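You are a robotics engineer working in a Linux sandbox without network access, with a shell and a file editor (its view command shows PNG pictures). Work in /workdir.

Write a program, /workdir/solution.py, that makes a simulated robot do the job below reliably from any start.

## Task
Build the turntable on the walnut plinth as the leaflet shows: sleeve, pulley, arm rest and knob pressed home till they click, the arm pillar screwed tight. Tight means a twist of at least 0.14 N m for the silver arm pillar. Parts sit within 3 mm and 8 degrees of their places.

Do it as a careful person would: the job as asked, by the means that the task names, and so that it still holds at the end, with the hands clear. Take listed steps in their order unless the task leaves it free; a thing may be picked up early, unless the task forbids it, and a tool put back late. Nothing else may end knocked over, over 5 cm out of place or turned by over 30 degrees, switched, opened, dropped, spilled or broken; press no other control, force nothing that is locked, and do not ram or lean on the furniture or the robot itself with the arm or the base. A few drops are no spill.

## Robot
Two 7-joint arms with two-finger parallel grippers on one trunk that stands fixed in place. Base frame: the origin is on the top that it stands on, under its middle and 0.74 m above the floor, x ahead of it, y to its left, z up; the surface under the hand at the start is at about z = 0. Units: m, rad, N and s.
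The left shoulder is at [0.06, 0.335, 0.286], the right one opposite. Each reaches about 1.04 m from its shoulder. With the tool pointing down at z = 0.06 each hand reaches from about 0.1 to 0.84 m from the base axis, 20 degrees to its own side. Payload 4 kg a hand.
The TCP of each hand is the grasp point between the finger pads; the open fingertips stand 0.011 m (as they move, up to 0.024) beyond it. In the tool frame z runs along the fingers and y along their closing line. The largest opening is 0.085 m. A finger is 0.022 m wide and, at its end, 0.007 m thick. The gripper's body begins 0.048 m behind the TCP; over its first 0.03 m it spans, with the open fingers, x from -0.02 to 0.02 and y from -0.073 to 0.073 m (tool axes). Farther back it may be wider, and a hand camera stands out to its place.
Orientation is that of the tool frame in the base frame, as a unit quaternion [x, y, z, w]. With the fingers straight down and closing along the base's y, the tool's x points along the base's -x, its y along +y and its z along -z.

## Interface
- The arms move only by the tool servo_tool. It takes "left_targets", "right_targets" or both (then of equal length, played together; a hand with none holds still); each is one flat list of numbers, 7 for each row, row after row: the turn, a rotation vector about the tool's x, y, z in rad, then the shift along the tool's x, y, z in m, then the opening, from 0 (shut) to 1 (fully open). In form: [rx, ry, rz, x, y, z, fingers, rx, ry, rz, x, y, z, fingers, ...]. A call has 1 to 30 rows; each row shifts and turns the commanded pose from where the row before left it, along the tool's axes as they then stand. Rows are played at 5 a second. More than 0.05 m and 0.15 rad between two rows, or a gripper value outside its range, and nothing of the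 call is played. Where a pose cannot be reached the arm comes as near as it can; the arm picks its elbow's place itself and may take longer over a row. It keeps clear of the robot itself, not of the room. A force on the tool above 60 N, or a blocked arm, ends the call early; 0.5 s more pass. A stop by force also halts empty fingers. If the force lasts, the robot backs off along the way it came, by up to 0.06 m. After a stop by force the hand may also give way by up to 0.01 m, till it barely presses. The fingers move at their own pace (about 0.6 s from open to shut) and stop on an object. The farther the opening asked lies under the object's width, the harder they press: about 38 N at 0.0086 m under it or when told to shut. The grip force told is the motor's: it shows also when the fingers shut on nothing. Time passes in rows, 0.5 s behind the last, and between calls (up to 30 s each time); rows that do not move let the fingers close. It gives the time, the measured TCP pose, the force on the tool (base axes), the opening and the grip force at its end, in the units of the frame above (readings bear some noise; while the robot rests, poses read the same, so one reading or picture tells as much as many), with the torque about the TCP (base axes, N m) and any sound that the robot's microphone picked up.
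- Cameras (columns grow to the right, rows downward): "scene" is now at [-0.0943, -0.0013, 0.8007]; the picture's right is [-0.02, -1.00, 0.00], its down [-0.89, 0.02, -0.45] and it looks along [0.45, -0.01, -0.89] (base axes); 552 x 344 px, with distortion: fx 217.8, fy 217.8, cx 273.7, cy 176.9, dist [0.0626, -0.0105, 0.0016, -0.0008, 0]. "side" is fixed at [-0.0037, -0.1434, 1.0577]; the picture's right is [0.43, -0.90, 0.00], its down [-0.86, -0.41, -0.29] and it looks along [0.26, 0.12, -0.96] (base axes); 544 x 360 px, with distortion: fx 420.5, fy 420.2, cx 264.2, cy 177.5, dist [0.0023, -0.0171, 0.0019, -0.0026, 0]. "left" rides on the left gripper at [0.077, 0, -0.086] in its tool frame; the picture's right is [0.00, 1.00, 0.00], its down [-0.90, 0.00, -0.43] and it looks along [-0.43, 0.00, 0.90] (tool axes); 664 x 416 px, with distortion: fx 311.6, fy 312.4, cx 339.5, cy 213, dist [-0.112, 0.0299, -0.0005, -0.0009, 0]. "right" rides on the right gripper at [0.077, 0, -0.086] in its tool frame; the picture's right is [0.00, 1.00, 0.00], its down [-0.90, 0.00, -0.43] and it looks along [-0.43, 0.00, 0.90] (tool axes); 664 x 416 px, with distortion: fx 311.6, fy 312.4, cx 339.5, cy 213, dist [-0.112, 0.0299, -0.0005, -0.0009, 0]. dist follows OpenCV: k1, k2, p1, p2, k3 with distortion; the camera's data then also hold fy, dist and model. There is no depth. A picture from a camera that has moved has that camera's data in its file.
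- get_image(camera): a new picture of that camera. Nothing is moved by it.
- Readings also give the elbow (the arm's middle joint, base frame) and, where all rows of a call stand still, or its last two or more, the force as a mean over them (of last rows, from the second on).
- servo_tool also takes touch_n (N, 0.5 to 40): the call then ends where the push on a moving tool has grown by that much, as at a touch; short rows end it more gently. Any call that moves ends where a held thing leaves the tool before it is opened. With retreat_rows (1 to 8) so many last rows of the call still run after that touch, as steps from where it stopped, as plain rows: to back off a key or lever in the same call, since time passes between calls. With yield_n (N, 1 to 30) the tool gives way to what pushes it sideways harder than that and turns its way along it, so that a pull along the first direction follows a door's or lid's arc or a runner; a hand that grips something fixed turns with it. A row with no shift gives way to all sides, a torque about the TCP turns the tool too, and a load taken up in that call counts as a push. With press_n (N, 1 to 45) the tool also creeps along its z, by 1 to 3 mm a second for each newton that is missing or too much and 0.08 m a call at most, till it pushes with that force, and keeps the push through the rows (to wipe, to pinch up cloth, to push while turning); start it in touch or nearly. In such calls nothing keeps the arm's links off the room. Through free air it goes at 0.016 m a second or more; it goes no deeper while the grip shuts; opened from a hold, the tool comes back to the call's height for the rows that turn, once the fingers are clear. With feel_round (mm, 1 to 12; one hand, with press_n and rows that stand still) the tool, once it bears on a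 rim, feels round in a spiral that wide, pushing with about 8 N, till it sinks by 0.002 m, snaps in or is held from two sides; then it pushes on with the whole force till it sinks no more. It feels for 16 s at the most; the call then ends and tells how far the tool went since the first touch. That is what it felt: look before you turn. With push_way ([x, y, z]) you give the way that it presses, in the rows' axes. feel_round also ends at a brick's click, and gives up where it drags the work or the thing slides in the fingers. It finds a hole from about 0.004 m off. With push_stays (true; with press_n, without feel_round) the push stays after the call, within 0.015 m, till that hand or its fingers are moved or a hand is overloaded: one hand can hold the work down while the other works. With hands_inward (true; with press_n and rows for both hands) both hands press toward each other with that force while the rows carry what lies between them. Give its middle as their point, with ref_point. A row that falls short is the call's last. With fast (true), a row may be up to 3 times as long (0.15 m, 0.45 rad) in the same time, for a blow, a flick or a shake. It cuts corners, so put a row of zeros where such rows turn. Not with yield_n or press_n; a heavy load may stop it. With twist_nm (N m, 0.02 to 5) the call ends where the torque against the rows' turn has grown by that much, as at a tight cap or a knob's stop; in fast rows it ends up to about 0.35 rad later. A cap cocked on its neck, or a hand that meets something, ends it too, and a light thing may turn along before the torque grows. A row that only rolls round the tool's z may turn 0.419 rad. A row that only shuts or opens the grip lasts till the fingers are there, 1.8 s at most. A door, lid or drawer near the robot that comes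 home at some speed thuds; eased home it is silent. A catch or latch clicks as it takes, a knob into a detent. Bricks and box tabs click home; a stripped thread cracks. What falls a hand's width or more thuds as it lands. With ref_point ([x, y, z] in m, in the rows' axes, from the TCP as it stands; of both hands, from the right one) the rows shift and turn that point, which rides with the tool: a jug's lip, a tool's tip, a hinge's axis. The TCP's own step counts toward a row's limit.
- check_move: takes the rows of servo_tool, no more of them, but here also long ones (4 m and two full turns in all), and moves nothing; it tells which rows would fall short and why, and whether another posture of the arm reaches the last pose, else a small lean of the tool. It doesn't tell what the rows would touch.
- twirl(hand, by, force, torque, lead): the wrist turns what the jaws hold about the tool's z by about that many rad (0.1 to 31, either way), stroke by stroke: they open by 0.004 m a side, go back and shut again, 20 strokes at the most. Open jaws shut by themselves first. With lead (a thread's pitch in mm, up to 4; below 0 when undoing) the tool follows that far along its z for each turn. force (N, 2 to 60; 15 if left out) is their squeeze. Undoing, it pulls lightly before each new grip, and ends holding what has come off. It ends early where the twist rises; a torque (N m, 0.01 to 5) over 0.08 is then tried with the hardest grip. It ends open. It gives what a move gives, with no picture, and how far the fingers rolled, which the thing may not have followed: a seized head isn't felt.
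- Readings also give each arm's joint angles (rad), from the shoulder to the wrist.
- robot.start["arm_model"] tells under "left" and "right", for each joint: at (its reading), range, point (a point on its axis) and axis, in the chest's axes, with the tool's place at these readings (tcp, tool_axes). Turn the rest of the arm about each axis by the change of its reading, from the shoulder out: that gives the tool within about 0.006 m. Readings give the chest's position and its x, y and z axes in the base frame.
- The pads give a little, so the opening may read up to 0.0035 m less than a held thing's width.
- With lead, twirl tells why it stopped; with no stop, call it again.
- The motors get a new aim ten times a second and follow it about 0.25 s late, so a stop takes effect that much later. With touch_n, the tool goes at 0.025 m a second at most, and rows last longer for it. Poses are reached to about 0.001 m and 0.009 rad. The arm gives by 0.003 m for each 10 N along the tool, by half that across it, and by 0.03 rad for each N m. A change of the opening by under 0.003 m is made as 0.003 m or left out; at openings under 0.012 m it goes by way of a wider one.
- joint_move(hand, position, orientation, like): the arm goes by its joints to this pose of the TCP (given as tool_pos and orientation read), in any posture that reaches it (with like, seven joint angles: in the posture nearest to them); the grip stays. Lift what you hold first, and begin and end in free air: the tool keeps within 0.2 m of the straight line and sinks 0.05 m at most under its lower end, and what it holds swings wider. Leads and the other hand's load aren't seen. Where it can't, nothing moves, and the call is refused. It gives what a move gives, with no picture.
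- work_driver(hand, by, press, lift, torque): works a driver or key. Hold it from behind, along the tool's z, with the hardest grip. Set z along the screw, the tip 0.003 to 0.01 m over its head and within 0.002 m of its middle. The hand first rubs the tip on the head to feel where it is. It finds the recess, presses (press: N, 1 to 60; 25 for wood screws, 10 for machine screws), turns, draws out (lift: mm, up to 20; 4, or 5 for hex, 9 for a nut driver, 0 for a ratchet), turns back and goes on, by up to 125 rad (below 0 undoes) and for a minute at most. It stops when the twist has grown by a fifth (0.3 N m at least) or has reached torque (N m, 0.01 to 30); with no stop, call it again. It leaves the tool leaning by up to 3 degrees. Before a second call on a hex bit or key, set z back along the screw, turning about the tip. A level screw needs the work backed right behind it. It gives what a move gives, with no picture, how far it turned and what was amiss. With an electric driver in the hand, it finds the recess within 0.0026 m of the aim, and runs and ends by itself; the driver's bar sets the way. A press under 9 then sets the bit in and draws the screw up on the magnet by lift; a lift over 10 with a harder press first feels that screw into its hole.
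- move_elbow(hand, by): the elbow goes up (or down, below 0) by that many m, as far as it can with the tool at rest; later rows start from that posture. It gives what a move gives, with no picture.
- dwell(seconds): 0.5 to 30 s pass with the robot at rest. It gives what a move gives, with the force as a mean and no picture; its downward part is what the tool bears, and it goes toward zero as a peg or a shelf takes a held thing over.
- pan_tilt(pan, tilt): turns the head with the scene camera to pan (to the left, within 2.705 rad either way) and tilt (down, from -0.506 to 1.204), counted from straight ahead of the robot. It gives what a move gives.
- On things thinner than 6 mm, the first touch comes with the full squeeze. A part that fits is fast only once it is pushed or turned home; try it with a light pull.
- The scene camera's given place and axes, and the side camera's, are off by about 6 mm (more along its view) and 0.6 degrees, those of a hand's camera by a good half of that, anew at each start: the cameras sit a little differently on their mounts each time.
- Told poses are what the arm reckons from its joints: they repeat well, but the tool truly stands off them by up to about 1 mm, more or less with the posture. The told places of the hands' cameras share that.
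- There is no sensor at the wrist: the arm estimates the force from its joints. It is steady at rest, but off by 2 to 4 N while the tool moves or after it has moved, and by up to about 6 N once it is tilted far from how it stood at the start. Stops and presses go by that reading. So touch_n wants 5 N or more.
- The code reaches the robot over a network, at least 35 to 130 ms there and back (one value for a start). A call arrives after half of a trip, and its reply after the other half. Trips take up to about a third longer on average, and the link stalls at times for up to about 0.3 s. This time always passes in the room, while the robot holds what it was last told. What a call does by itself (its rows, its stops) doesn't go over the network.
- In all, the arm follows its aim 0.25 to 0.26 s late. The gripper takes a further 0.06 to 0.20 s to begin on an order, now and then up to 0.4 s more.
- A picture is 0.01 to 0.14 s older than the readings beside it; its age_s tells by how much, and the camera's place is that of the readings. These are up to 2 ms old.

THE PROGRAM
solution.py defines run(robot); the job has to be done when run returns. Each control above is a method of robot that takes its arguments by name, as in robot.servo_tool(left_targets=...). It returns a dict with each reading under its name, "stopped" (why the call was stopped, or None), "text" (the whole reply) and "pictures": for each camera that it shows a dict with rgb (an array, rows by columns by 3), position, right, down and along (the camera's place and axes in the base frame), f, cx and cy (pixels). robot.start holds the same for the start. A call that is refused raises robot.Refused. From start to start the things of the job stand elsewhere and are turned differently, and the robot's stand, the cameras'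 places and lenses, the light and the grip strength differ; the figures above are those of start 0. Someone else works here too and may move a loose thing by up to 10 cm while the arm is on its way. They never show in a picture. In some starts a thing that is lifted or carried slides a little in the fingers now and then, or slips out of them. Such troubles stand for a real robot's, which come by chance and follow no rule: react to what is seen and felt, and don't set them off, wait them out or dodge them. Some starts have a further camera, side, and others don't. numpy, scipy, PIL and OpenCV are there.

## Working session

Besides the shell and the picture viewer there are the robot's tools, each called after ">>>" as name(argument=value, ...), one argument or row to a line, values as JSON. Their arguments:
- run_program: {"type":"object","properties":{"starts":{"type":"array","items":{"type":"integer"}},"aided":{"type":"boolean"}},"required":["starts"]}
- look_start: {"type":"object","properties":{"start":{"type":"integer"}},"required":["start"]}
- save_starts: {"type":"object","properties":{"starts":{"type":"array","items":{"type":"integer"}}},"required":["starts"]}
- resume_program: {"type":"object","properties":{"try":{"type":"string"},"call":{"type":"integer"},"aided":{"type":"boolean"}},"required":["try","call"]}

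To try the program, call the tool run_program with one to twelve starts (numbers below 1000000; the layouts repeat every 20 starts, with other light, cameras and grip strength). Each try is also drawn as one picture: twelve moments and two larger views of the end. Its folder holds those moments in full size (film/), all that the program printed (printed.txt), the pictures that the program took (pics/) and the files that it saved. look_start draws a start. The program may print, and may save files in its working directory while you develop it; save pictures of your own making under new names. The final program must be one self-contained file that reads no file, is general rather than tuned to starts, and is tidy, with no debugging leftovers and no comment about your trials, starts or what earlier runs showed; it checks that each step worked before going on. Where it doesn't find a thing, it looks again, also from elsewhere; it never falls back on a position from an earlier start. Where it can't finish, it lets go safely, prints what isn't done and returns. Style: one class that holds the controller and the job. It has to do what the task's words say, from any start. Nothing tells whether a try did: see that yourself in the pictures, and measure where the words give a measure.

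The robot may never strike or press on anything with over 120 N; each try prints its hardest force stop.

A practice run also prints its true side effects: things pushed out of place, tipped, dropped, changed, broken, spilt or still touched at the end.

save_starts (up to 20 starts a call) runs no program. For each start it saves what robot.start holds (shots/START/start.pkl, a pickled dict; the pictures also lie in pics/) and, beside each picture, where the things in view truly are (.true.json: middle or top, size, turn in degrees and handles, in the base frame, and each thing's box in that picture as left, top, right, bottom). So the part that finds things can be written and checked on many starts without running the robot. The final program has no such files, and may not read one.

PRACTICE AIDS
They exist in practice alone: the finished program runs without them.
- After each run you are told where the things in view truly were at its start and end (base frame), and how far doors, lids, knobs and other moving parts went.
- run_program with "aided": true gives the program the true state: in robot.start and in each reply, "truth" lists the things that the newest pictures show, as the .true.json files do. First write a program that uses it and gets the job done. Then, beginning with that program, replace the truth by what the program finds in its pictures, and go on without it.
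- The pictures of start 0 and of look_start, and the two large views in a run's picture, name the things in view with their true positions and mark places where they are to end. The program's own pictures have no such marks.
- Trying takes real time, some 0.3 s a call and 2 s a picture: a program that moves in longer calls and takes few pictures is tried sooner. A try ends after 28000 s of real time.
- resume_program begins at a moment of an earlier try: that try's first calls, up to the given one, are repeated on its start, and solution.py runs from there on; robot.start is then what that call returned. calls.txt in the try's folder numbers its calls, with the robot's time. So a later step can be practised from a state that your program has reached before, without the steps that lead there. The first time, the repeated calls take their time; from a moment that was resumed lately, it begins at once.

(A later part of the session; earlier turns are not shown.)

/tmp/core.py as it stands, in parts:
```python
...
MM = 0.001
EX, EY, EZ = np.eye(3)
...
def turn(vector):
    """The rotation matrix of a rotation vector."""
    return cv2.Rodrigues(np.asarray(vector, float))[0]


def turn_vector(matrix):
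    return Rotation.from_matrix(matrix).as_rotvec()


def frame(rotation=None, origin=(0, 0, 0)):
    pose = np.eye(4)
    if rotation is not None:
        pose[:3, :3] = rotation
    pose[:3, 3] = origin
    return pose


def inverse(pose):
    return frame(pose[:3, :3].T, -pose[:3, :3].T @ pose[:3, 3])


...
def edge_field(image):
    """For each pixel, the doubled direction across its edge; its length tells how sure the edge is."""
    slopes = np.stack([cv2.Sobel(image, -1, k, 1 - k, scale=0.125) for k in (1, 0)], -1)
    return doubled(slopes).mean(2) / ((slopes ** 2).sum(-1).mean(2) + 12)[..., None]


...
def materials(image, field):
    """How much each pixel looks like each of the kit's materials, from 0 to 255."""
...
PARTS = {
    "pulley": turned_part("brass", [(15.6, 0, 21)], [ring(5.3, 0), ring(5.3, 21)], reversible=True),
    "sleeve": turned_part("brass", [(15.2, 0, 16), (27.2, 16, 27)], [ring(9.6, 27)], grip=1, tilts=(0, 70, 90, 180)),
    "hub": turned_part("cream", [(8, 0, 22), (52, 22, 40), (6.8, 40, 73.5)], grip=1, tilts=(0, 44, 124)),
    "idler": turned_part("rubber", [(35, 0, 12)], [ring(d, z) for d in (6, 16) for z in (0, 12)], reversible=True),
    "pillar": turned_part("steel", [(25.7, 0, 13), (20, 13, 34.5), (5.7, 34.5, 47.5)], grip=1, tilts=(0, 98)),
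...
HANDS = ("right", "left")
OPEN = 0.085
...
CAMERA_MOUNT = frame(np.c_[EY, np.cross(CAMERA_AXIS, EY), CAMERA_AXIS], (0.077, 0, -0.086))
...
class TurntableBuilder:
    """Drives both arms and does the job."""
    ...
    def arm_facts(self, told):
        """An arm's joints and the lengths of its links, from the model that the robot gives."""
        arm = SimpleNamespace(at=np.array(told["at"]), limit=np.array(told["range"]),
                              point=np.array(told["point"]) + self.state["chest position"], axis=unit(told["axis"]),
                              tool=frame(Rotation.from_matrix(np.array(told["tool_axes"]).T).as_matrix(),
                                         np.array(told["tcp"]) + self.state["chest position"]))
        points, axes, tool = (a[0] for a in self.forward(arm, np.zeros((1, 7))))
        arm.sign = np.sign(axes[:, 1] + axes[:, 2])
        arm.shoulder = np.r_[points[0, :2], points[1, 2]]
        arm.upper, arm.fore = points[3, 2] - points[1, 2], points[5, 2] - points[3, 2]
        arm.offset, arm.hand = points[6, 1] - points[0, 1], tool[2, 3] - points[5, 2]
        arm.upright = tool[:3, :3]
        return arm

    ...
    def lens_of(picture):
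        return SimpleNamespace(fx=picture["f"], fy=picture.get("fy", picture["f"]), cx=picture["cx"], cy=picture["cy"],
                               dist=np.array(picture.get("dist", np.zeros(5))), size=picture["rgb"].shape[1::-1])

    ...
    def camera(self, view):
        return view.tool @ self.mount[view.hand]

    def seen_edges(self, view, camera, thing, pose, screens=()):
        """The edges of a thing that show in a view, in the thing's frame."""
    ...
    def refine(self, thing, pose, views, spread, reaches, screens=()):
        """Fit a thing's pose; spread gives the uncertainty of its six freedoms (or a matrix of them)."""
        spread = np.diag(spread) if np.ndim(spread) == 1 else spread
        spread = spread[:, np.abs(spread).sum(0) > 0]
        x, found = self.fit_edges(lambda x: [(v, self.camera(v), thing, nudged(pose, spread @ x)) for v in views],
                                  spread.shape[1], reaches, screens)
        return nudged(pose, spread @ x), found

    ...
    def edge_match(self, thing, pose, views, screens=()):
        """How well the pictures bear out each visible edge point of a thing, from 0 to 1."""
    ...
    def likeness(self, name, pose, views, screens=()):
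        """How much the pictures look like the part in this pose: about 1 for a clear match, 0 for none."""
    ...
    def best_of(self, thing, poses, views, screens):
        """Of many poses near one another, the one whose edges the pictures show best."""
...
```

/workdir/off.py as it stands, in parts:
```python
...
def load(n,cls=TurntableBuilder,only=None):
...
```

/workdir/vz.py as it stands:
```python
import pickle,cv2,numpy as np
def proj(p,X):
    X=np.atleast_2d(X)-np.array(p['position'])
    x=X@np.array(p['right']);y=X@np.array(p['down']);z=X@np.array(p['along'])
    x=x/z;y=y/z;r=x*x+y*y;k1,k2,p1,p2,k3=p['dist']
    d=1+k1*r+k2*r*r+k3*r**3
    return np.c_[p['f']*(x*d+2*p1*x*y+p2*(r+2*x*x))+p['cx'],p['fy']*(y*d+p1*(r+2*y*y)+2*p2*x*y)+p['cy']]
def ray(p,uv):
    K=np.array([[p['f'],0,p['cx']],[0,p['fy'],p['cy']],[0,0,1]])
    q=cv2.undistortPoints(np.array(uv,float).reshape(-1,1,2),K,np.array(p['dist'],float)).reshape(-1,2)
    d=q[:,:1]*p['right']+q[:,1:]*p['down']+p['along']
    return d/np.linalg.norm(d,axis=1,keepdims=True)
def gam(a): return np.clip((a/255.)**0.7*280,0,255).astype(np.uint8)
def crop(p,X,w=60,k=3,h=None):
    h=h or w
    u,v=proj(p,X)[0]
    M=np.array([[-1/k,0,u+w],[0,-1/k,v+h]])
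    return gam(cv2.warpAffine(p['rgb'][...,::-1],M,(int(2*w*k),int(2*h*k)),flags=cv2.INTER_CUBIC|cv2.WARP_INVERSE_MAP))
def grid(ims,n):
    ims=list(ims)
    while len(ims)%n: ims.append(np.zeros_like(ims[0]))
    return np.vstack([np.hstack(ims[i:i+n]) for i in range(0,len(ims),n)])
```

>>> run_program(
  starts=[101,105,109,111,116,119],
)

```text
start 101: the program ran to its end; ended at 1027 s after 572 calls; force stops 0; side effects: none; picture: runs/033_start101/film.png
truly, at the start (base frame, m): walnut plinth middle [0.297, -0.02, 0.042], turned -90.0 degrees; rubber idler wheel middle [0.025, -0.447, 0.006], turned -13.0 degrees; brass counterweight middle [0.313, -0.259, 0.015], turned -43.0 degrees; yellow singles adapter middle [0.395, -0.228, 0.014], turned -33.0 degrees; black record weight middle [0.32, -0.405, 0.023], turned -90.0 degrees; cream drive hub middle [0.45, -0.341, 0.037], turned -141.0 degrees; spoked platter middle [0.285, 0.28, 0.022], turned -90.0 degrees; tonearm middle [0.299, -0.215, 0.033], turned -90.0 degrees; brass bearing sleeve middle [0.155, -0.311, 0.023], turned 100.0 degrees; brass motor pulley middle [0.373, -0.429, 0.017], turned -114.0 degrees; black arm rest middle [0.163, -0.46, 0.011], turned -3.0 degrees; teal speed knob middle [0.125, -0.206, 0.012], turned 93.0 degrees; silver arm pillar middle [0.25, -0.34, 0.033], turned -90.0 degrees; turntable leaflet middle [0.544, -0.007, 0.133], turned -91.0 degrees; yellow t-shirt middle [0.334, -0.55, 0.035], its own corners (two of the hem, then the upper outer ends) [[0.253, -0.545, 0.002], [0.329, -0.527, 0.001], [0.35, -0.648, 0.001], [0.273, -0.477, 0.003]], the middle of its top edge [0.426, -0.603, 0.002], 17% lying open; turntable project board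 middle [0.285, -0.02, 0.017], turned -90.0 degrees
truly, at the end (base frame, m): walnut plinth middle [0.297, -0.02, 0.042], turned -90.0 degrees; rubber idler wheel middle [0.332, 0.042, 0.068], turned 136.0 degrees; brass counterweight middle [0.383, -0.132, 0.098], turned -24.0 degrees; yellow singles adapter middle [0.306, 0.007, 0.095], turned -34.0 degrees; black record weight middle [0.306, 0.007, 0.114], turned -105.0 degrees; cream drive hub middle [0.306, 0.007, 0.077], turned -82.0 degrees; spoked platter middle [0.306, 0.007, 0.085], turned -90.0 degrees; tonearm middle [0.299, -0.132, 0.097], turned -90.0 degrees; brass bearing sleeve middle [0.305, 0.007, 0.049], turned 115.0 degrees; brass motor pulley middle [0.348, 0.064, 0.062], turned -134.0 degrees; black arm rest middle [0.267, -0.132, 0.07], turned 90.0 degrees; teal speed knob middle [0.217, 0.1, 0.06], turned 117.0 degrees; silver arm pillar middle [0.355, -0.132, 0.075], turned -75.0 degrees; green shorts middle [0.314, 0.514, 0.033], its own corners (two of the hem, then the upper outer ends) [[0.304, 0.468, 0.001], [0.434, 0.477, 0.001], [0.433, 0.582, 0.006], [0.284, 0.607, 0.002]], the middle of its top edge [0.39, 0.534, 0.001], 18% lying open; yellow t-shirt middle [0.334, -0.55, 0.035], its own corners (two of the hem, then the upper outer ends) [[0.253, -0.545, 0.002], [0.329, -0.527, 0.001], [0.35, -0.648, 0.001], [0.273, -0.477, 0.003]], the middle of its top edge [0.426, -0.603, 0.002], 17% lying open
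truly, parts that move: filament printer bed slides from 0 (shut) to 130 (open) mm: 0 at the start, 0 to 0 on the way, 0 at the end; filament printer power switch slides from 0 (shut) to 14 (open) mm: 0 at the start, 0 to 0 on the way, 0 at the end; filament printer start key slides from 0 (shut) to 3 (open) mm: -0 at the start, -0 to -0 on the way, -0 at the end
Setback: the right hand did not get there (out of reach).
The turntable is built.

start 105: the program ran to its end; ended at 1132 s after 700 calls; force stops 0; side effects: none; picture: runs/033_start105/film.png
truly, at the start (base frame, m): walnut plinth middle [0.347, 0.03, 0.042], turned -90.0 degrees; rubber idler wheel middle [0.158, -0.438, 0.006], turned 36.0 degrees; brass counterweight middle [0.275, -0.226, 0.015], turned -98.0 degrees; yellow singles adapter middle [0.548, -0.233, 0.005], turned -91.0 degrees; black record weight middle [0.456, -0.351, 0.023], turned 8.0 degrees; cream drive hub middle [0.164, -0.339, 0.037], turned 131.0 degrees; spoked platter middle [0.335, 0.33, 0.022], turned -90.0 degrees; tonearm middle [0.349, -0.165, 0.033], turned -90.0 degrees; brass bearing sleeve middle [0.169, -0.17, 0.014], turned -46.0 degrees; brass motor pulley middle [0.274, -0.385, 0.017], turned -21.0 degrees; black arm rest middle [0.293, -0.333, 0.017], turned 50.0 degrees; teal speed knob middle [0.181, -0.232, 0.012], turned -83.0 degrees; silver arm pillar middle [0.3, -0.29, 0.033], turned -90.0 degrees; turntable leaflet middle [0.605, 0.038, 0.133], turned -86.0 degrees; yellow t-shirt middle [0.384, -0.5, 0.035], its own corners (two of the hem, then the upper outer ends) [[0.303, -0.495, 0.002], [0.379, -0.477, 0.001], [0.4, -0.598, 0.001], [0.323, -0.427, 0.003]], the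 middle of its top edge [0.476, -0.553, 0.002], 17% lying open; turntable project board middle [0.335, 0.03, 0.017], turned -90.0 degrees
truly, at the end (base frame, m): walnut plinth middle [0.347, 0.03, 0.042], turned -90.0 degrees; rubber idler wheel middle [0.382, 0.093, 0.068], turned 51.0 degrees; brass counterweight middle [0.434, -0.082, 0.098], turned -85.0 degrees; yellow singles adapter middle [0.356, 0.057, 0.095], turned -46.0 degrees; black record weight middle [0.356, 0.057, 0.114], turned 66.0 degrees; cream drive hub middle [0.355, 0.057, 0.077], turned 176.0 degrees; spoked platter middle [0.356, 0.057, 0.085], turned -90.0 degrees; tonearm middle [0.349, -0.082, 0.097], turned -91.0 degrees; brass bearing sleeve middle [0.355, 0.057, 0.049], turned -15.0 degrees; brass motor pulley middle [0.398, 0.114, 0.062], turned 157.0 degrees; black arm rest middle [0.317, -0.082, 0.07], turned -90.0 degrees; teal speed knob middle [0.267, 0.15, 0.06], turned 163.0 degrees; silver arm pillar middle [0.405, -0.082, 0.075], turned -76.0 degrees; green shorts middle [0.364, 0.564, 0.033], its own corners (two of the hem, then the upper outer ends) [[0.354, 0.518, 0.001], [0.484, 0.527, 0.001], [0.483, 0.632, 0.006], [0.334, 0.657, 0.002]], the middle of its top edge [0.44, 0.584, 0.001], 18% lying open; yellow t-shirt middle [0.384, -0.5, 0.035], its own corners (two of the hem, then the upper outer ends) [[0.303, -0.495, 0.002], [0.379, -0.477, 0.001], [0.4, -0.598, 0.001], [0.323, -0.427, 0.003]], the middle of its top edge [0.476, -0.553, 0.002], 17% lying open
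truly, parts that move: filament dryer power switch slides from 0 (shut) to 14 (open) mm: 0 at the start, 0 to 0 on the way, 0 at the end; filament printer bed slides from 0 (shut) to 130 (open) mm: 0 at the start, 0 to 0 on the way, 0 at the end; filament printer start key slides from 0 (shut) to 3 (open) mm: -0 at the start, -0 to -0 on the way, -0 at the end; filament printer power switch slides from 0 (shut) to 14 (open) mm: 0 at the start, 0 to 0 on the way, 0 at the end; filament printer print head slides from 0 (shut) to 200 (open) mm: 0 at the start, 0 to 0 on the way, 0 at the end
Setback: the rest does not go in.
Setback: the rest slipped out of the fingers.
Setback: the weight slipped out of the fingers.
Setback: the weight slipped out of the fingers.
The turntable is built.

start 109: the program ran to its end; ended at 951 s after 563 calls; force stops 0; side effects: none; picture: runs/033_start109/film.png
truly, at the start (base frame, m): walnut plinth middle [0.347, -0.02, 0.042], turned -90.0 degrees; rubber idler wheel middle [0.199, -0.436, 0.015], turned 59.0 degrees; brass counterweight middle [0.209, -0.231, 0.015], turned 130.0 degrees; yellow singles adapter middle [0.296, -0.419, 0.014], turned -133.0 degrees; black record weight middle [0.38, -0.421, 0.023], turned 74.0 degrees; cream drive hub middle [0.488, -0.352, 0.037], turned 82.0 degrees; spoked platter middle [0.335, 0.28, 0.022], turned -90.0 degrees; tonearm middle [0.349, -0.215, 0.033], turned -90.0 degrees; brass bearing sleeve middle [0.199, -0.095, 0.023], turned 78.0 degrees; brass motor pulley middle [0.505, -0.284, 0.008], turned 19.0 degrees; black arm rest middle [0.49, -0.258, 0.013], turned -102.0 degrees; teal speed knob middle [0.14, -0.153, 0.009], turned -148.0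 degrees; silver arm pillar middle [0.3, -0.34, 0.033], turned -90.0 degrees; turntable leaflet middle [0.6, -0.012, 0.133], turned -90.0 degrees; turntable project board middle [0.335, -0.02, 0.017], turned -90.0 degrees; yellow t-shirt middle [0.384, -0.55, 0.035], its own corners (two of the hem, then the upper outer ends) [[0.303, -0.545, 0.002], [0.379, -0.527, 0.001], [0.4, -0.648, 0.001], [0.323, -0.477, 0.003]], the middle of its top edge [0.476, -0.603, 0.002], 17% lying open
truly, at the end (base frame, m): walnut plinth middle [0.347, -0.02, 0.042], turned -90.0 degrees; rubber idler wheel middle [0.382, 0.042, 0.068], turned 59.0 degrees; brass counterweight middle [0.434, -0.133, 0.098], turned 164.0 degrees; yellow singles adapter middle [0.355, 0.007, 0.095], turned -148.0 degrees; black record weight middle [0.356, 0.007, 0.114], turned 134.0 degrees; cream drive hub middle [0.355, 0.007, 0.077], turned 126.0 degrees; spoked platter middle [0.355, 0.007, 0.085], turned -90.0 degrees; tonearm middle [0.349, -0.132, 0.097], turned -90.0 degrees; brass bearing sleeve middle [0.355, 0.007, 0.049], turned 105.0 degrees; brass motor pulley middle [0.398, 0.064, 0.062], turned -124.0 degrees; black arm rest middle [0.317, -0.132, 0.07], turned 88.0 degrees; teal speed knob middle [0.267, 0.1, 0.06], turned -118.0 degrees; silver arm pillar middle [0.405, -0.132, 0.075], turned -105.0 degrees; green shorts middle [0.364, 0.514, 0.033], its own corners (two of the hem, then the upper outer ends) [[0.354, 0.468, 0.001], [0.484, 0.477, 0.001], [0.483, 0.582, 0.006], [0.334, 0.607, 0.002]], the middle of its top edge [0.44, 0.534, 0.001], 18% lying open; yellow t-shirt middle [0.384, -0.55, 0.035], its own corners (two of the hem, then the upper outer ends) [[0.303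, -0.545, 0.002], [0.379, -0.527, 0.001], [0.4, -0.648, 0.001], [0.323, -0.477, 0.003]], the middle of its top edge [0.476, -0.603, 0.002], 17% lying open
truly, parts that move: filament printer bed slides from 0 (shut) to 130 (open) mm: 0 at the start, 0 to 0 on the way, 0 at the end; filament printer start key slides from 0 (shut) to 3 (open) mm: -0 at the start, -0 to -0 on the way, -0 at the end; filament printer power switch slides from 0 (shut) to 14 (open) mm: 0 at the start, 0 to 0 on the way, 0 at the end
The turntable is built.

start 111: the program ran to its end; ended at 1005 s after 575 calls; force stops 0; side effects: none; picture: runs/033_start111/film.png
truly, at the start (base frame, m): walnut plinth middle [0.297, -0.02, 0.042], turned -90.0 degrees; rubber idler wheel middle [0.072, -0.427, 0.006], turned 69.0 degrees; brass counterweight middle [0.32, -0.275, 0.015], turned -90.0 degrees; yellow singles adapter middle [0.408, -0.217, 0.014], turned -168.0 degrees; black record weight middle [0.186, -0.366, 0.023], turned 32.0 degrees; cream drive hub middle [0.473, -0.294, 0.037], turned 117.0 degrees; spoked platter middle [0.285, 0.28, 0.022], turned -90.0 degrees; tonearm middle [0.299, -0.215, 0.033], turned -90.0 degrees; brass bearing sleeve middle [0.107, -0.245, 0.014], turned 42.0 degrees; brass motor pulley middle [0.451, -0.141, 0.008], turned -10.0 degrees; black arm rest middle [0.412, -0.404, 0.017], turned -20.0 degrees; teal speed knob middle [0.276, -0.29, 0.018], turned -80.0 degrees; silver arm pillar middle [0.25, -0.34, 0.033], turned -90.0 degrees; turntable leaflet middle [0.56, -0.007, 0.133], turned -92.0 degrees; turntable project board middle [0.285, -0.02, 0.017], turned -90.0 degrees; ball bearing middle [0.76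, -0.12, 0.085], turned 0.0 degrees
truly, at the end (base frame, m): walnut plinth middle [0.297, -0.02, 0.042], turned -90.0 degrees; rubber idler wheel middle [0.332, 0.042, 0.068], turned -135.0 degrees; brass counterweight middle [0.385, -0.132, 0.098], turned -75.0 degrees; yellow singles adapter middle [0.305, 0.007, 0.095], turned -162.0 degrees; black record weight middle [0.304, 0.007, 0.114], turned 64.0 degrees; cream drive hub middle [0.305, 0.007, 0.077], turned 170.0 degrees; spoked platter middle [0.305, 0.007, 0.085], turned -82.0 degrees; tonearm middle [0.299, -0.132, 0.097], turned -90.0 degrees; brass bearing sleeve middle [0.305, 0.007, 0.049], turned 70.0 degrees; brass motor pulley middle [0.348, 0.064, 0.062], turned -150.0 degrees; black arm rest middle [0.267, -0.132, 0.07], turned -90.0 degrees; teal speed knob middle [0.217, 0.1, 0.06], turned -64.0 degrees; silver arm pillar middle [0.355, -0.132, 0.075], turned -75.0 degrees; green shorts middle [0.314, 0.514, 0.033], its own corners (two of the hem, then the upper outer ends) [[0.304, 0.468, 0.001], [0.434, 0.477, 0.001], [0.433, 0.582, 0.006], [0.284, 0.607, 0.002]], the middle of its top edge [0.39, 0.534, 0.001], 18% lying open; yellow t-shirt middle [0.334, -0.55, 0.035], its own corners (two of the hem, then the upper outer ends) [[0.253, -0.545, 0.002], [0.329, -0.527, 0.001], [0.35, -0.648, 0.001], [0.273, -0.477, 0.003]], the middle of its top edge [0.426, -0.603, 0.002], 17% lying open
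truly, parts that move: filament dryer power switch slides from 0 (shut) to 14 (open) mm: 0 at the start, 0 to 0 on the way, 0 at the end; filament printer bed slides from 0 (shut) to 130 (open) mm: 0 at the start, 0 to 0 on the way, 0 at the end; filament printer power switch slides from 0 (shut) to 14 (open) mm: 0 at the start, 0 to 0 on the way, 0 at the end; filament printer start key slides from 0 (shut) to 3 (open) mm: -0 at the start, -0 to -0 on the way, -0 at the end
Setback: the jaws did not get the idler.
The turntable is built.

start 116: the program ran to its end; ended at 865 s after 521 calls; force stops 0; side effects: none; picture: runs/033_start116/film.png
truly, at the start (base frame, m): walnut plinth middle [0.347, -0.27, 0.042], turned -90.0 degrees; rubber idler wheel middle [0.191, -0.731, 0.006], turned -131.0 degrees; brass counterweight middle [0.344, -0.526, 0.015], turned -148.0 degrees; yellow singles adapter middle [0.029, -0.555, 0.005], turned 97.0 degrees; black record weight middle [0.442, -0.653, 0.023], turned 88.0 degrees; cream drive hub middle [0.466, -0.545, 0.038], turned -33.0 degrees; spoked platter middle [0.335, 0.03, 0.022], turned -90.0 degrees; tonearm middle [0.349, -0.465, 0.033], turned -90.0 degrees; brass bearing sleeve middle [0.131, -0.237, 0.014], turned -177.0 degrees; brass motor pulley middle [0.51, -0.566, 0.008], turned 32.0 degrees; black arm rest middle [0.232, -0.584, 0.017], turned -89.0 degrees; teal speed knob middle [0.051, -0.435, 0.009], turned -65.0 degrees; silver arm pillar middle [0.3, -0.59, 0.033], turned -90.0 degrees; filament printer power switch middle [0.802, 0.002, 0.105], slid to 0.0 (shut 0.0, open 0.014); filament printer start key middle [0.806, 0.035, 0.105], slid to -0.0 (shut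 0.0, open 0.003); turntable leaflet middle [0.599, -0.287, 0.133], turned -87.0 degrees
truly, at the end (base frame, m): walnut plinth middle [0.347, -0.27, 0.042], turned -90.0 degrees; rubber idler wheel middle [0.382, -0.208, 0.068], turned -41.0 degrees; brass counterweight middle [0.435, -0.383, 0.098], turned -120.0 degrees; yellow singles adapter middle [0.355, -0.244, 0.095], turned -142.0 degrees; black record weight middle [0.355, -0.244, 0.114], turned 149.0 degrees; cream drive hub middle [0.355, -0.243, 0.077], turned 44.0 degrees; spoked platter middle [0.356, -0.243, 0.085], turned -90.0 degrees; tonearm middle [0.349, -0.382, 0.097], turned -91.0 degrees; brass bearing sleeve middle [0.355, -0.243, 0.049], turned 99.0 degrees; brass motor pulley middle [0.398, -0.186, 0.062], turned 14.0 degrees; black arm rest middle [0.317, -0.382, 0.07], turned -90.0 degrees; teal speed knob middle [0.267, -0.15, 0.06], turned 70.0 degrees; silver arm pillar middle [0.405, -0.382, 0.075], turned -45.0 degrees; green shorts middle [0.364, 0.264, 0.033], its own corners (two of the hem, then the upper outer ends) [[0.354, 0.218, 0.001], [0.484, 0.227, 0.001], [0.483, 0.332, 0.006], [0.334, 0.357, 0.002]], the middle of its top edge [0.44, 0.284, 0.001], 18% lying open
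truly, parts that move: filament printer power switch slides from 0 (shut) to 14 (open) mm: 0 at the start, 0 to 0 on the way, 0 at the end; filament printer start key slides from 0 (shut) to 3 (open) mm: -0 at the start, -0 to -0 on the way, -0 at the end; filament dryer power switch slides from 0 (shut) to 14 (open) mm: 0 at the start, 0 to 0 on the way, 0 at the end; filament printer bed slides from 0 (shut) to 130 (open) mm: 0 at the start, 0 to 0 on the way, 0 at the end
Setback: the right hand finds no way with the pulley.
The turntable is built.

start 119: the program ran to its end; ended at 980 s after 569 calls; force stops 0; side effects: none; picture: runs/033_start119/film.png
truly, at the start (base frame, m): walnut plinth middle [0.347, 0.13, 0.042], turned -90.0 degrees; rubber idler wheel middle [0.489, -0.26, 0.011], turned 114.0 degrees; brass counterweight middle [0.095, -0.044, 0.006], turned 84.0 degrees; yellow singles adapter middle [0.348, -0.273, 0.014], turned -18.0 degrees; black record weight middle [0.085, -0.237, 0.014], turned 141.0 degrees; cream drive hub middle [0.523, -0.137, 0.023], turned -142.0 degrees; spoked platter middle [0.335, 0.43, 0.022], turned -90.0 degrees; tonearm middle [0.349, -0.065, 0.033], turned -90.0 degrees; brass bearing sleeve middle [0.205, -0.071, 0.023], turned 165.0 degrees; brass motor pulley middle [0.489, -0.012, 0.008], turned 47.0 degrees; black arm rest middle [0.238, -0.311, 0.01], turned -23.0 degrees; teal speed knob middle [0.21, 0.018, 0.018], turned -178.0 degrees; silver arm pillar middle [0.3, -0.19, 0.033], turned -90.0 degrees; turntable leaflet middle [0.61, 0.13, 0.133], turned -90.0 degrees; turntable project board middle [0.335, 0.13, 0.017], turned -90.0 degrees; filament printer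 power switch middle [0.802, 0.402, 0.105], slid to 0.0 (shut 0.0, open 0.014)
truly, at the end (base frame, m): walnut plinth middle [0.347, 0.13, 0.042], turned -90.0 degrees; rubber idler wheel middle [0.382, 0.192, 0.068], turned 176.0 degrees; brass counterweight middle [0.434, 0.017, 0.098], turned -36.0 degrees; yellow singles adapter middle [0.355, 0.156, 0.095], turned 18.0 degrees; black record weight middle [0.356, 0.157, 0.114], turned 155.0 degrees; cream drive hub middle [0.355, 0.157, 0.077], turned -18.0 degrees; spoked platter middle [0.355, 0.157, 0.085], turned -84.0 degrees; tonearm middle [0.349, 0.018, 0.097], turned -91.0 degrees; brass bearing sleeve middle [0.355, 0.157, 0.049], turned -142.0 degrees; brass motor pulley middle [0.398, 0.214, 0.062], turned -138.0 degrees; black arm rest middle [0.317, 0.018, 0.07], turned 90.0 degrees; teal speed knob middle [0.267, 0.25, 0.06], turned -179.0 degrees; silver arm pillar middle [0.405, 0.018, 0.075], turned -60.0 degrees; yellow t-shirt middle [0.384, -0.4, 0.035], its own corners (two of the hem, then the upper outer ends) [[0.303, -0.395, 0.002], [0.379, -0.377, 0.001], [0.4, -0.498, 0.001], [0.323, -0.327, 0.003]], the middle of its top edge [0.476, -0.453, 0.002], 17% lying open; green shorts middle [0.364, 0.664, 0.033], its own corners (two of the hem, then the upper outer ends) [[0.354, 0.618, 0.001], [0.484, 0.627, 0.001], [0.483, 0.732, 0.006], [0.334, 0.757, 0.002]], the middle of its top edge [0.44, 0.684, 0.001], 18% lying open
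truly, parts that move: filament printer power switch slides from 0 (shut) to 14 (open) mm: 0 at the start, 0 to 0 on the way, 0 at the end; filament dryer power switch slides from 0 (shut) to 14 (open) mm: 0 at the start, 0 to 0 on the way, 0 at the end; filament printer bed slides from 0 (shut) to 130 (open) mm: 0 at the start, 0 to 0 on the way, 0 at the end; filament printer start key slides from 0 (shut) to 3 (open) mm: -0 at the start, -0 to -0 on the way, -0 at the end
The turntable is built.
```

```bash
cd /workdir; ls runs/033_start111 | head; grep -n "twirl" runs/033_start1*/calls.txt | cut -c1-200 | head -20; sed -n 100,104p runs/033_start111/calls.txt | cut -c1-250; grep -c feel_round runs/033_start1*/calls.txt; grep -h twirl runs/032_start8[03]/log.txt | cut -c1-260
```

```text
calls.txt
film
film.png
pics
printed.txt
solution.py
runs/033_start101/calls.txt:277:277 534.0 s twirl
runs/033_start101/calls.txt:278:278 594.1 s twirl
runs/033_start101/calls.txt:279:279 605.4 s twirl
runs/033_start101/calls.txt:280:280 616.9 s twirl
runs/033_start105/calls.txt:285:285 485.8 s twirl
runs/033_start105/calls.txt:286:286 534.9 s twirl
runs/033_start105/calls.txt:287:287 546.0 s twirl
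runs/033_start105/calls.txt:288:288 557.6 s twirl
runs/033_start109/calls.txt:288:288 504.8 s twirl
runs/033_start109/calls.txt:289:289 566.0 s twirl
runs/033_start109/calls.txt:290:290 576.9 s twirl
runs/033_start109/calls.txt:291:291 588.0 s twirl
runs/033_start111/calls.txt:305:305 555.8 s twirl
runs/033_start111/calls.txt:306:306 606.9 s twirl
runs/033_start111/calls.txt:307:307 618.0 s twirl
runs/033_start111/calls.txt:308:308 623.9 s twirl
runs/033_start116/calls.txt:273:273 472.5 s twirl
runs/033_start116/calls.txt:274:274 523.2 s twirl
runs/033_start116/calls.txt:275:275 534.3 s twirl
runs/033_start116/calls.txt:276:276 547.0 s twirl
100 192.1 s servo_tool
101 193.7 s servo_tool
102 195.1 s servo_tool
103 196.9 s servo_tool
104 197.1 s check_move
runs/033_start101/calls.txt:0
runs/033_start105/calls.txt:0
runs/033_start109/calls.txt:0
runs/033_start111/calls.txt:0
runs/033_start116/calls.txt:0
runs/033_start119/calls.txt:0
[268 489s v61] twirl l [  57.5 -111.    91.9] F [-0.7, 0.6, 0.6] w 0.0296 fingers rolled: 17.977 | strokes: 6
[269 538s v61] twirl l [  57.3 -111.    91.6] F [-0.5, 0.8, 1.2] w 0.0296 fingers rolled: 6.964 | strokes: 5 | stopped: the twist at the wrist rose to the torque asked for
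[270 549s v61] twirl l [  57.3 -110.7   91.5] F [-1.1, 1.0, 0.6] w 0.0296 fingers rolled: 0.035 | strokes: 2 | stopped: the twist at the wrist rose to the torque asked for
[271 560s v61] twirl l [  57.3 -110.9   91.5] F [-1.8, 0.9, 1.0] w 0.0296 fingers rolled: 0.017 | strokes: 2 | stopped: the twist at the wrist rose to the torque asked for
[259 427s v56] twirl l [  58.6 -110.6   92.2] F [-0.3, -0.2, 0.3] w 0.0296 fingers rolled: 17.977 | strokes: 6
[260 475s v56] twirl l [  58.1 -112.    92.4] F [0.0, 0.0, -1.3] w 0.0296 fingers rolled: 6.946 | strokes: 5 | stopped: the twist at the wrist rose to the torque asked for
[261 486s v56] twirl l [  58.2 -112.    92.4] F [-0.9, -1.0, -0.4] w 0.0292 fingers rolled: 0.035 | strokes: 2 | stopped: the twist at the wrist rose to the torque asked for
[262 497s v56] twirl l [  58.4 -112.2   92.4] F [0.1, -1.3, -0.3] w 0.0296 fingers rolled: 0.035 | strokes: 2 | stopped: the twist at the wrist rose to the torque asked for
```

View /workdir/runs/033_start111/film.png

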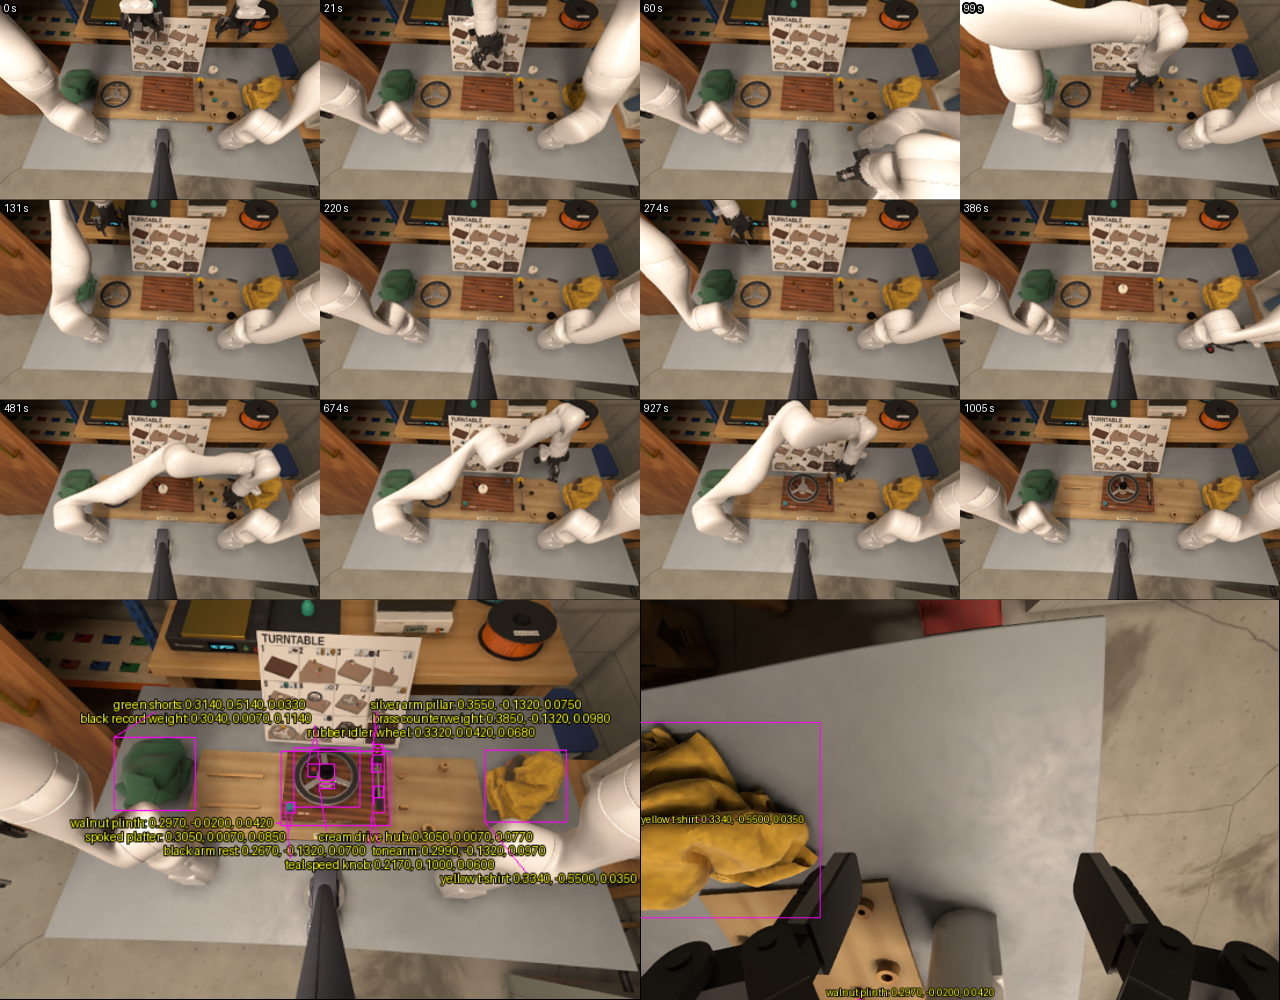

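```bash
cd /workdir && ls runs/033_start111/pics | tail -50 | grep png | tr '\n' ' '; echo; ls runs/033_start119/pics | tail -50 | grep png | tr '\n' ' '; echo; grep -h "DONE platter" runs/02[5-9]_*/log.txt runs/03*/log.txt | sed 's/.*tilt/tilt/' | sort | uniq -c; python3 - <<'E'
import pickle,glob
for f in sorted(glob.glob('/workdir/runs/03[12]_*/dump.pkl')+glob.glob('/workdir/runs/029_*/dump.pkl')):
    d=pickle.load(open(f,'rb')); last=None; o=[]
    for s in d['shots']:
        y=s['truth'].get('platter',{}).get('yaw')
        if y!=last: o.append(f"{s['tag'].strip()}:{y}"); last=y
    print(f.split('/')[-2],o[1:])
E
```

```text
499_right.png 502_right.png 505_right.png 514_right.png 519_right.png 524_right.png 527_right.png 530_right.png 537_left.png 546_left.png 549_right.png 555_left.png 560_left.png 563_left.png 566_left.png 569_left.png 578_left.png 583_left.png 588_left.png 591_left.png 594_left.png 597_left.png 607_left.png 616_left.png 621_left.png 
498_left.png 501_left.png 504_left.png 512_left.png 516_left.png 521_left.png 524_left.png 527_left.png 530_left.png 538_left.png 543_left.png 549_left.png 552_left.png 555_left.png 558_left.png 567_left.png 575_left.png 581_left.png 584_left.png 587_left.png 591_left.png 599_left.png 602_right.png 609_left.png 615_left.png 
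      1 tilt0 yaw-87.0
      1 tilt0 yaw-88.0
      2 tilt0 yaw-89.0
     19 tilt0 yaw-90.0
029_start76 []
029_start84 ['verify platter:-89.0']
029_start90 []
029_start92 []
029_start94 ['lineup:-93.0', 'verify platter:-90.0']
029_start99 []
031_start81 []
031_start85 ['seated:-87.0']
031_start93 []
031_start95 []
031_start96 []
031_start97 []
032_start80 ['seated:-89.0']
032_start82 ['lineup:-91.0', 'seated:-90.0']
032_start83 ['lineup:-91.0', 'seated:-90.0']
032_start86 []
032_start87 ['lineup:-89.0', 'seated:-88.0']
032_start88 []
```

```bash
cd /workdir && ls runs/033_start111/pics | grep png | tail -32 | head -12 | tr '\n' ' '; python3 - <<'E'
import cv2,numpy as np,glob
from vz import grid
f=sorted(glob.glob('/workdir/runs/033_start111/pics/*.png'))[-32:]
sel=f[3:11]+[f[-7],f[-6],f[-2],f[-1]]
ims=[]
for p in sel:
    im=cv2.resize(cv2.imread(p),(332,208)); cv2.putText(im,p.split('/')[-1],(3,14),0,.5,(0,255,255),1); ims.append(im)
cv2.imwrite('v/a.png',grid(ims,4))
E
```

```text
464_left.png 468_left.png 471_left.png 477_right.png 485_right.png 490_right.png 495_right.png 499_right.png 502_right.png 505_right.png 514_right.png 519_right.png 
```

View /workdir/v/a.png

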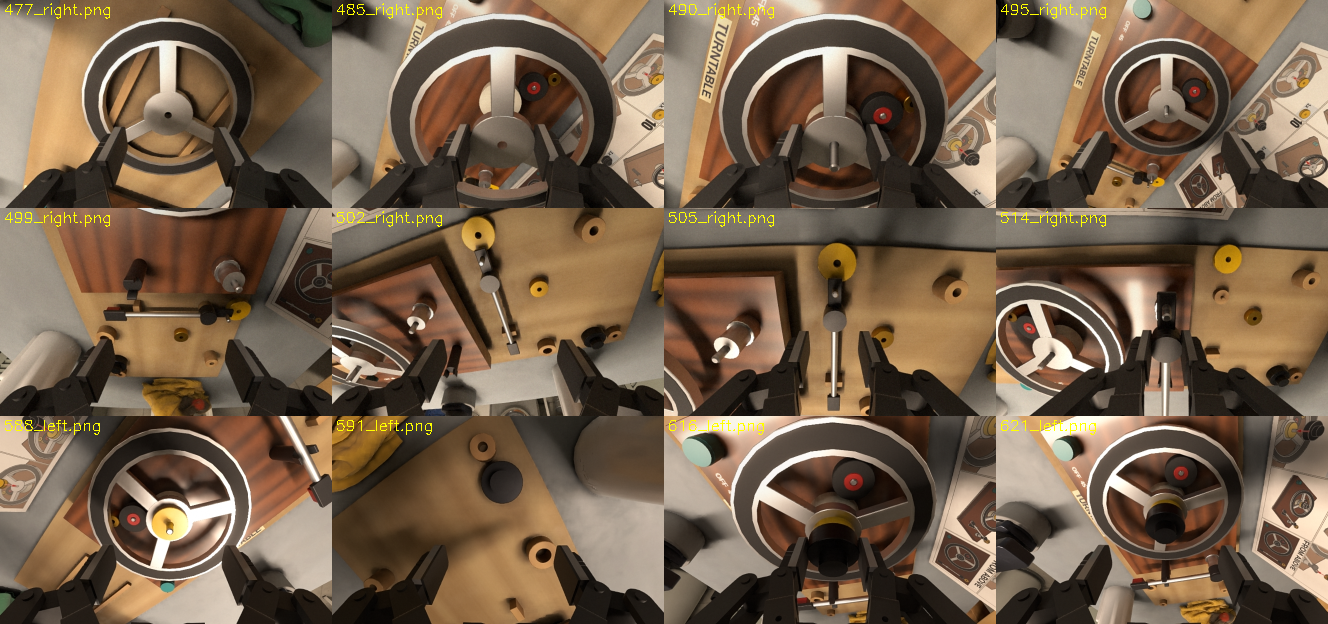

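```bash
cd /workdir && cat runs/033_start111/pics/495_right.json | tr -d '\n ' | cut -c1-500; echo; cat > fin.py <<'E'
# views from the pics folder of a final-build run (told camera pose)
from off import *
import json,os
def views(run,start,first=0,last=9999):
    out=[]
    for f in sorted(glob.glob(f'/workdir/runs/{run:03d}_start{start}/pics/*_[lr]*.png')):
        n=int(os.path.basename(f).split('_')[0])
        if not first<=n<=last: continue
        j=json.load(open(f[:-4]+'.json')); rgb=cv2.imread(f)[...,::-1].copy(); j['rgb']=rgb
        R=Rotation.from_matrix(np.c_[j['right'],j['down'],j['along']]).as_matrix()
        im=cv2.GaussianBlur(rgb.astype(np.float32),(0,0),0.7); fl=edge_field(im)
        out.append(SimpleNamespace(id=n,hand='left' if 'left' in f[-10:] else 'right',tool=frame(R,j['position'])@inverse(CAMERA_MOUNT),opening=OPEN,lens=TurntableBuilder.lens_of(j),rgb=rgb,image=im,field=fl,materials=materials(im,fl)))
    return out
def builder():
    b,_=load((32,80),only=lambda i,s:False); b.mount={h:CAMERA_MOUNT for h in HANDS}; b.where={}; return b
E
cat > t41.py <<'E'
from fin import *
b=builder(); P=PARTS['platter']
for st,first,pl in ((111,486,(0.297,-0.02)),(119,470,(0.347,0.13))):
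    o=[]
    for v in views(33,st,first):
        c=np.array([pl[0]+.008,pl[1]+.027,.080])
        if len(b.seen_edges(v,b.camera(v),P,frame(None,c)))<200: continue
        p=b.best_of(P,np.array([frame(None,c+(x,y,0)) for x in np.arange(-6,7)*MM for y in np.arange(-6,7)*MM]),[v],[])
        p=b.refine(P,p,[v],np.diag([.002,.002,.002,.01,.01,0]),(3,2,2))[0]
        p=max((p@frame(turn(a*EZ)) for a in np.radians(np.arange(-15,15.1,.5))),key=lambda p:(b.edge_match(P,p,[v])-.2).sum())
        o.append(f"{v.id}:{np.degrees(turn_vector(p[:3,:3])[2]):.1f}({b.likeness('platter',p,[v]):.1f})")
    print(st,*o)
E
python3 t41.py
```

```text
{"position":[0.2541,0.0947,0.2882],"right":[0.8686,0.4956,-0.0022],"down":[0.4473,-0.782,0.434],"along":[0.2133,-0.378,-0.9009],"f":311.6,"cx":339.5,"cy":213.0,"fy":312.4,"dist":[-0.112,0.0299,-0.0005,-0.0009,0],"model":"radial","age_s":0.023}

111 490:0.0(0.2) 495:0.0(1.6) 514:0.0(1.5) 524:0.0(1.7) 546:0.0(1.4) 549:-1.0(0.7) 560:0.0(1.4) 578:-0.5(1.0) 583:0.0(1.0) 588:0.0(1.5) 607:0.0(1.0) 616:8.0(0.8) 621:8.0(1.2)
119 485:0.0(-0.2) 490:0.0(1.0) 495:0.0(1.6) 512:0.0(1.5) 521:0.0(1.7) 538:0.0(1.3) 549:0.0(1.3) 567:0.0(1.1) 575:6.5(0.8) 581:6.5(1.5) 599:6.5(1.2) 602:6.0(1.3) 609:6.0(0.7) 615:6.5(1.3)
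```

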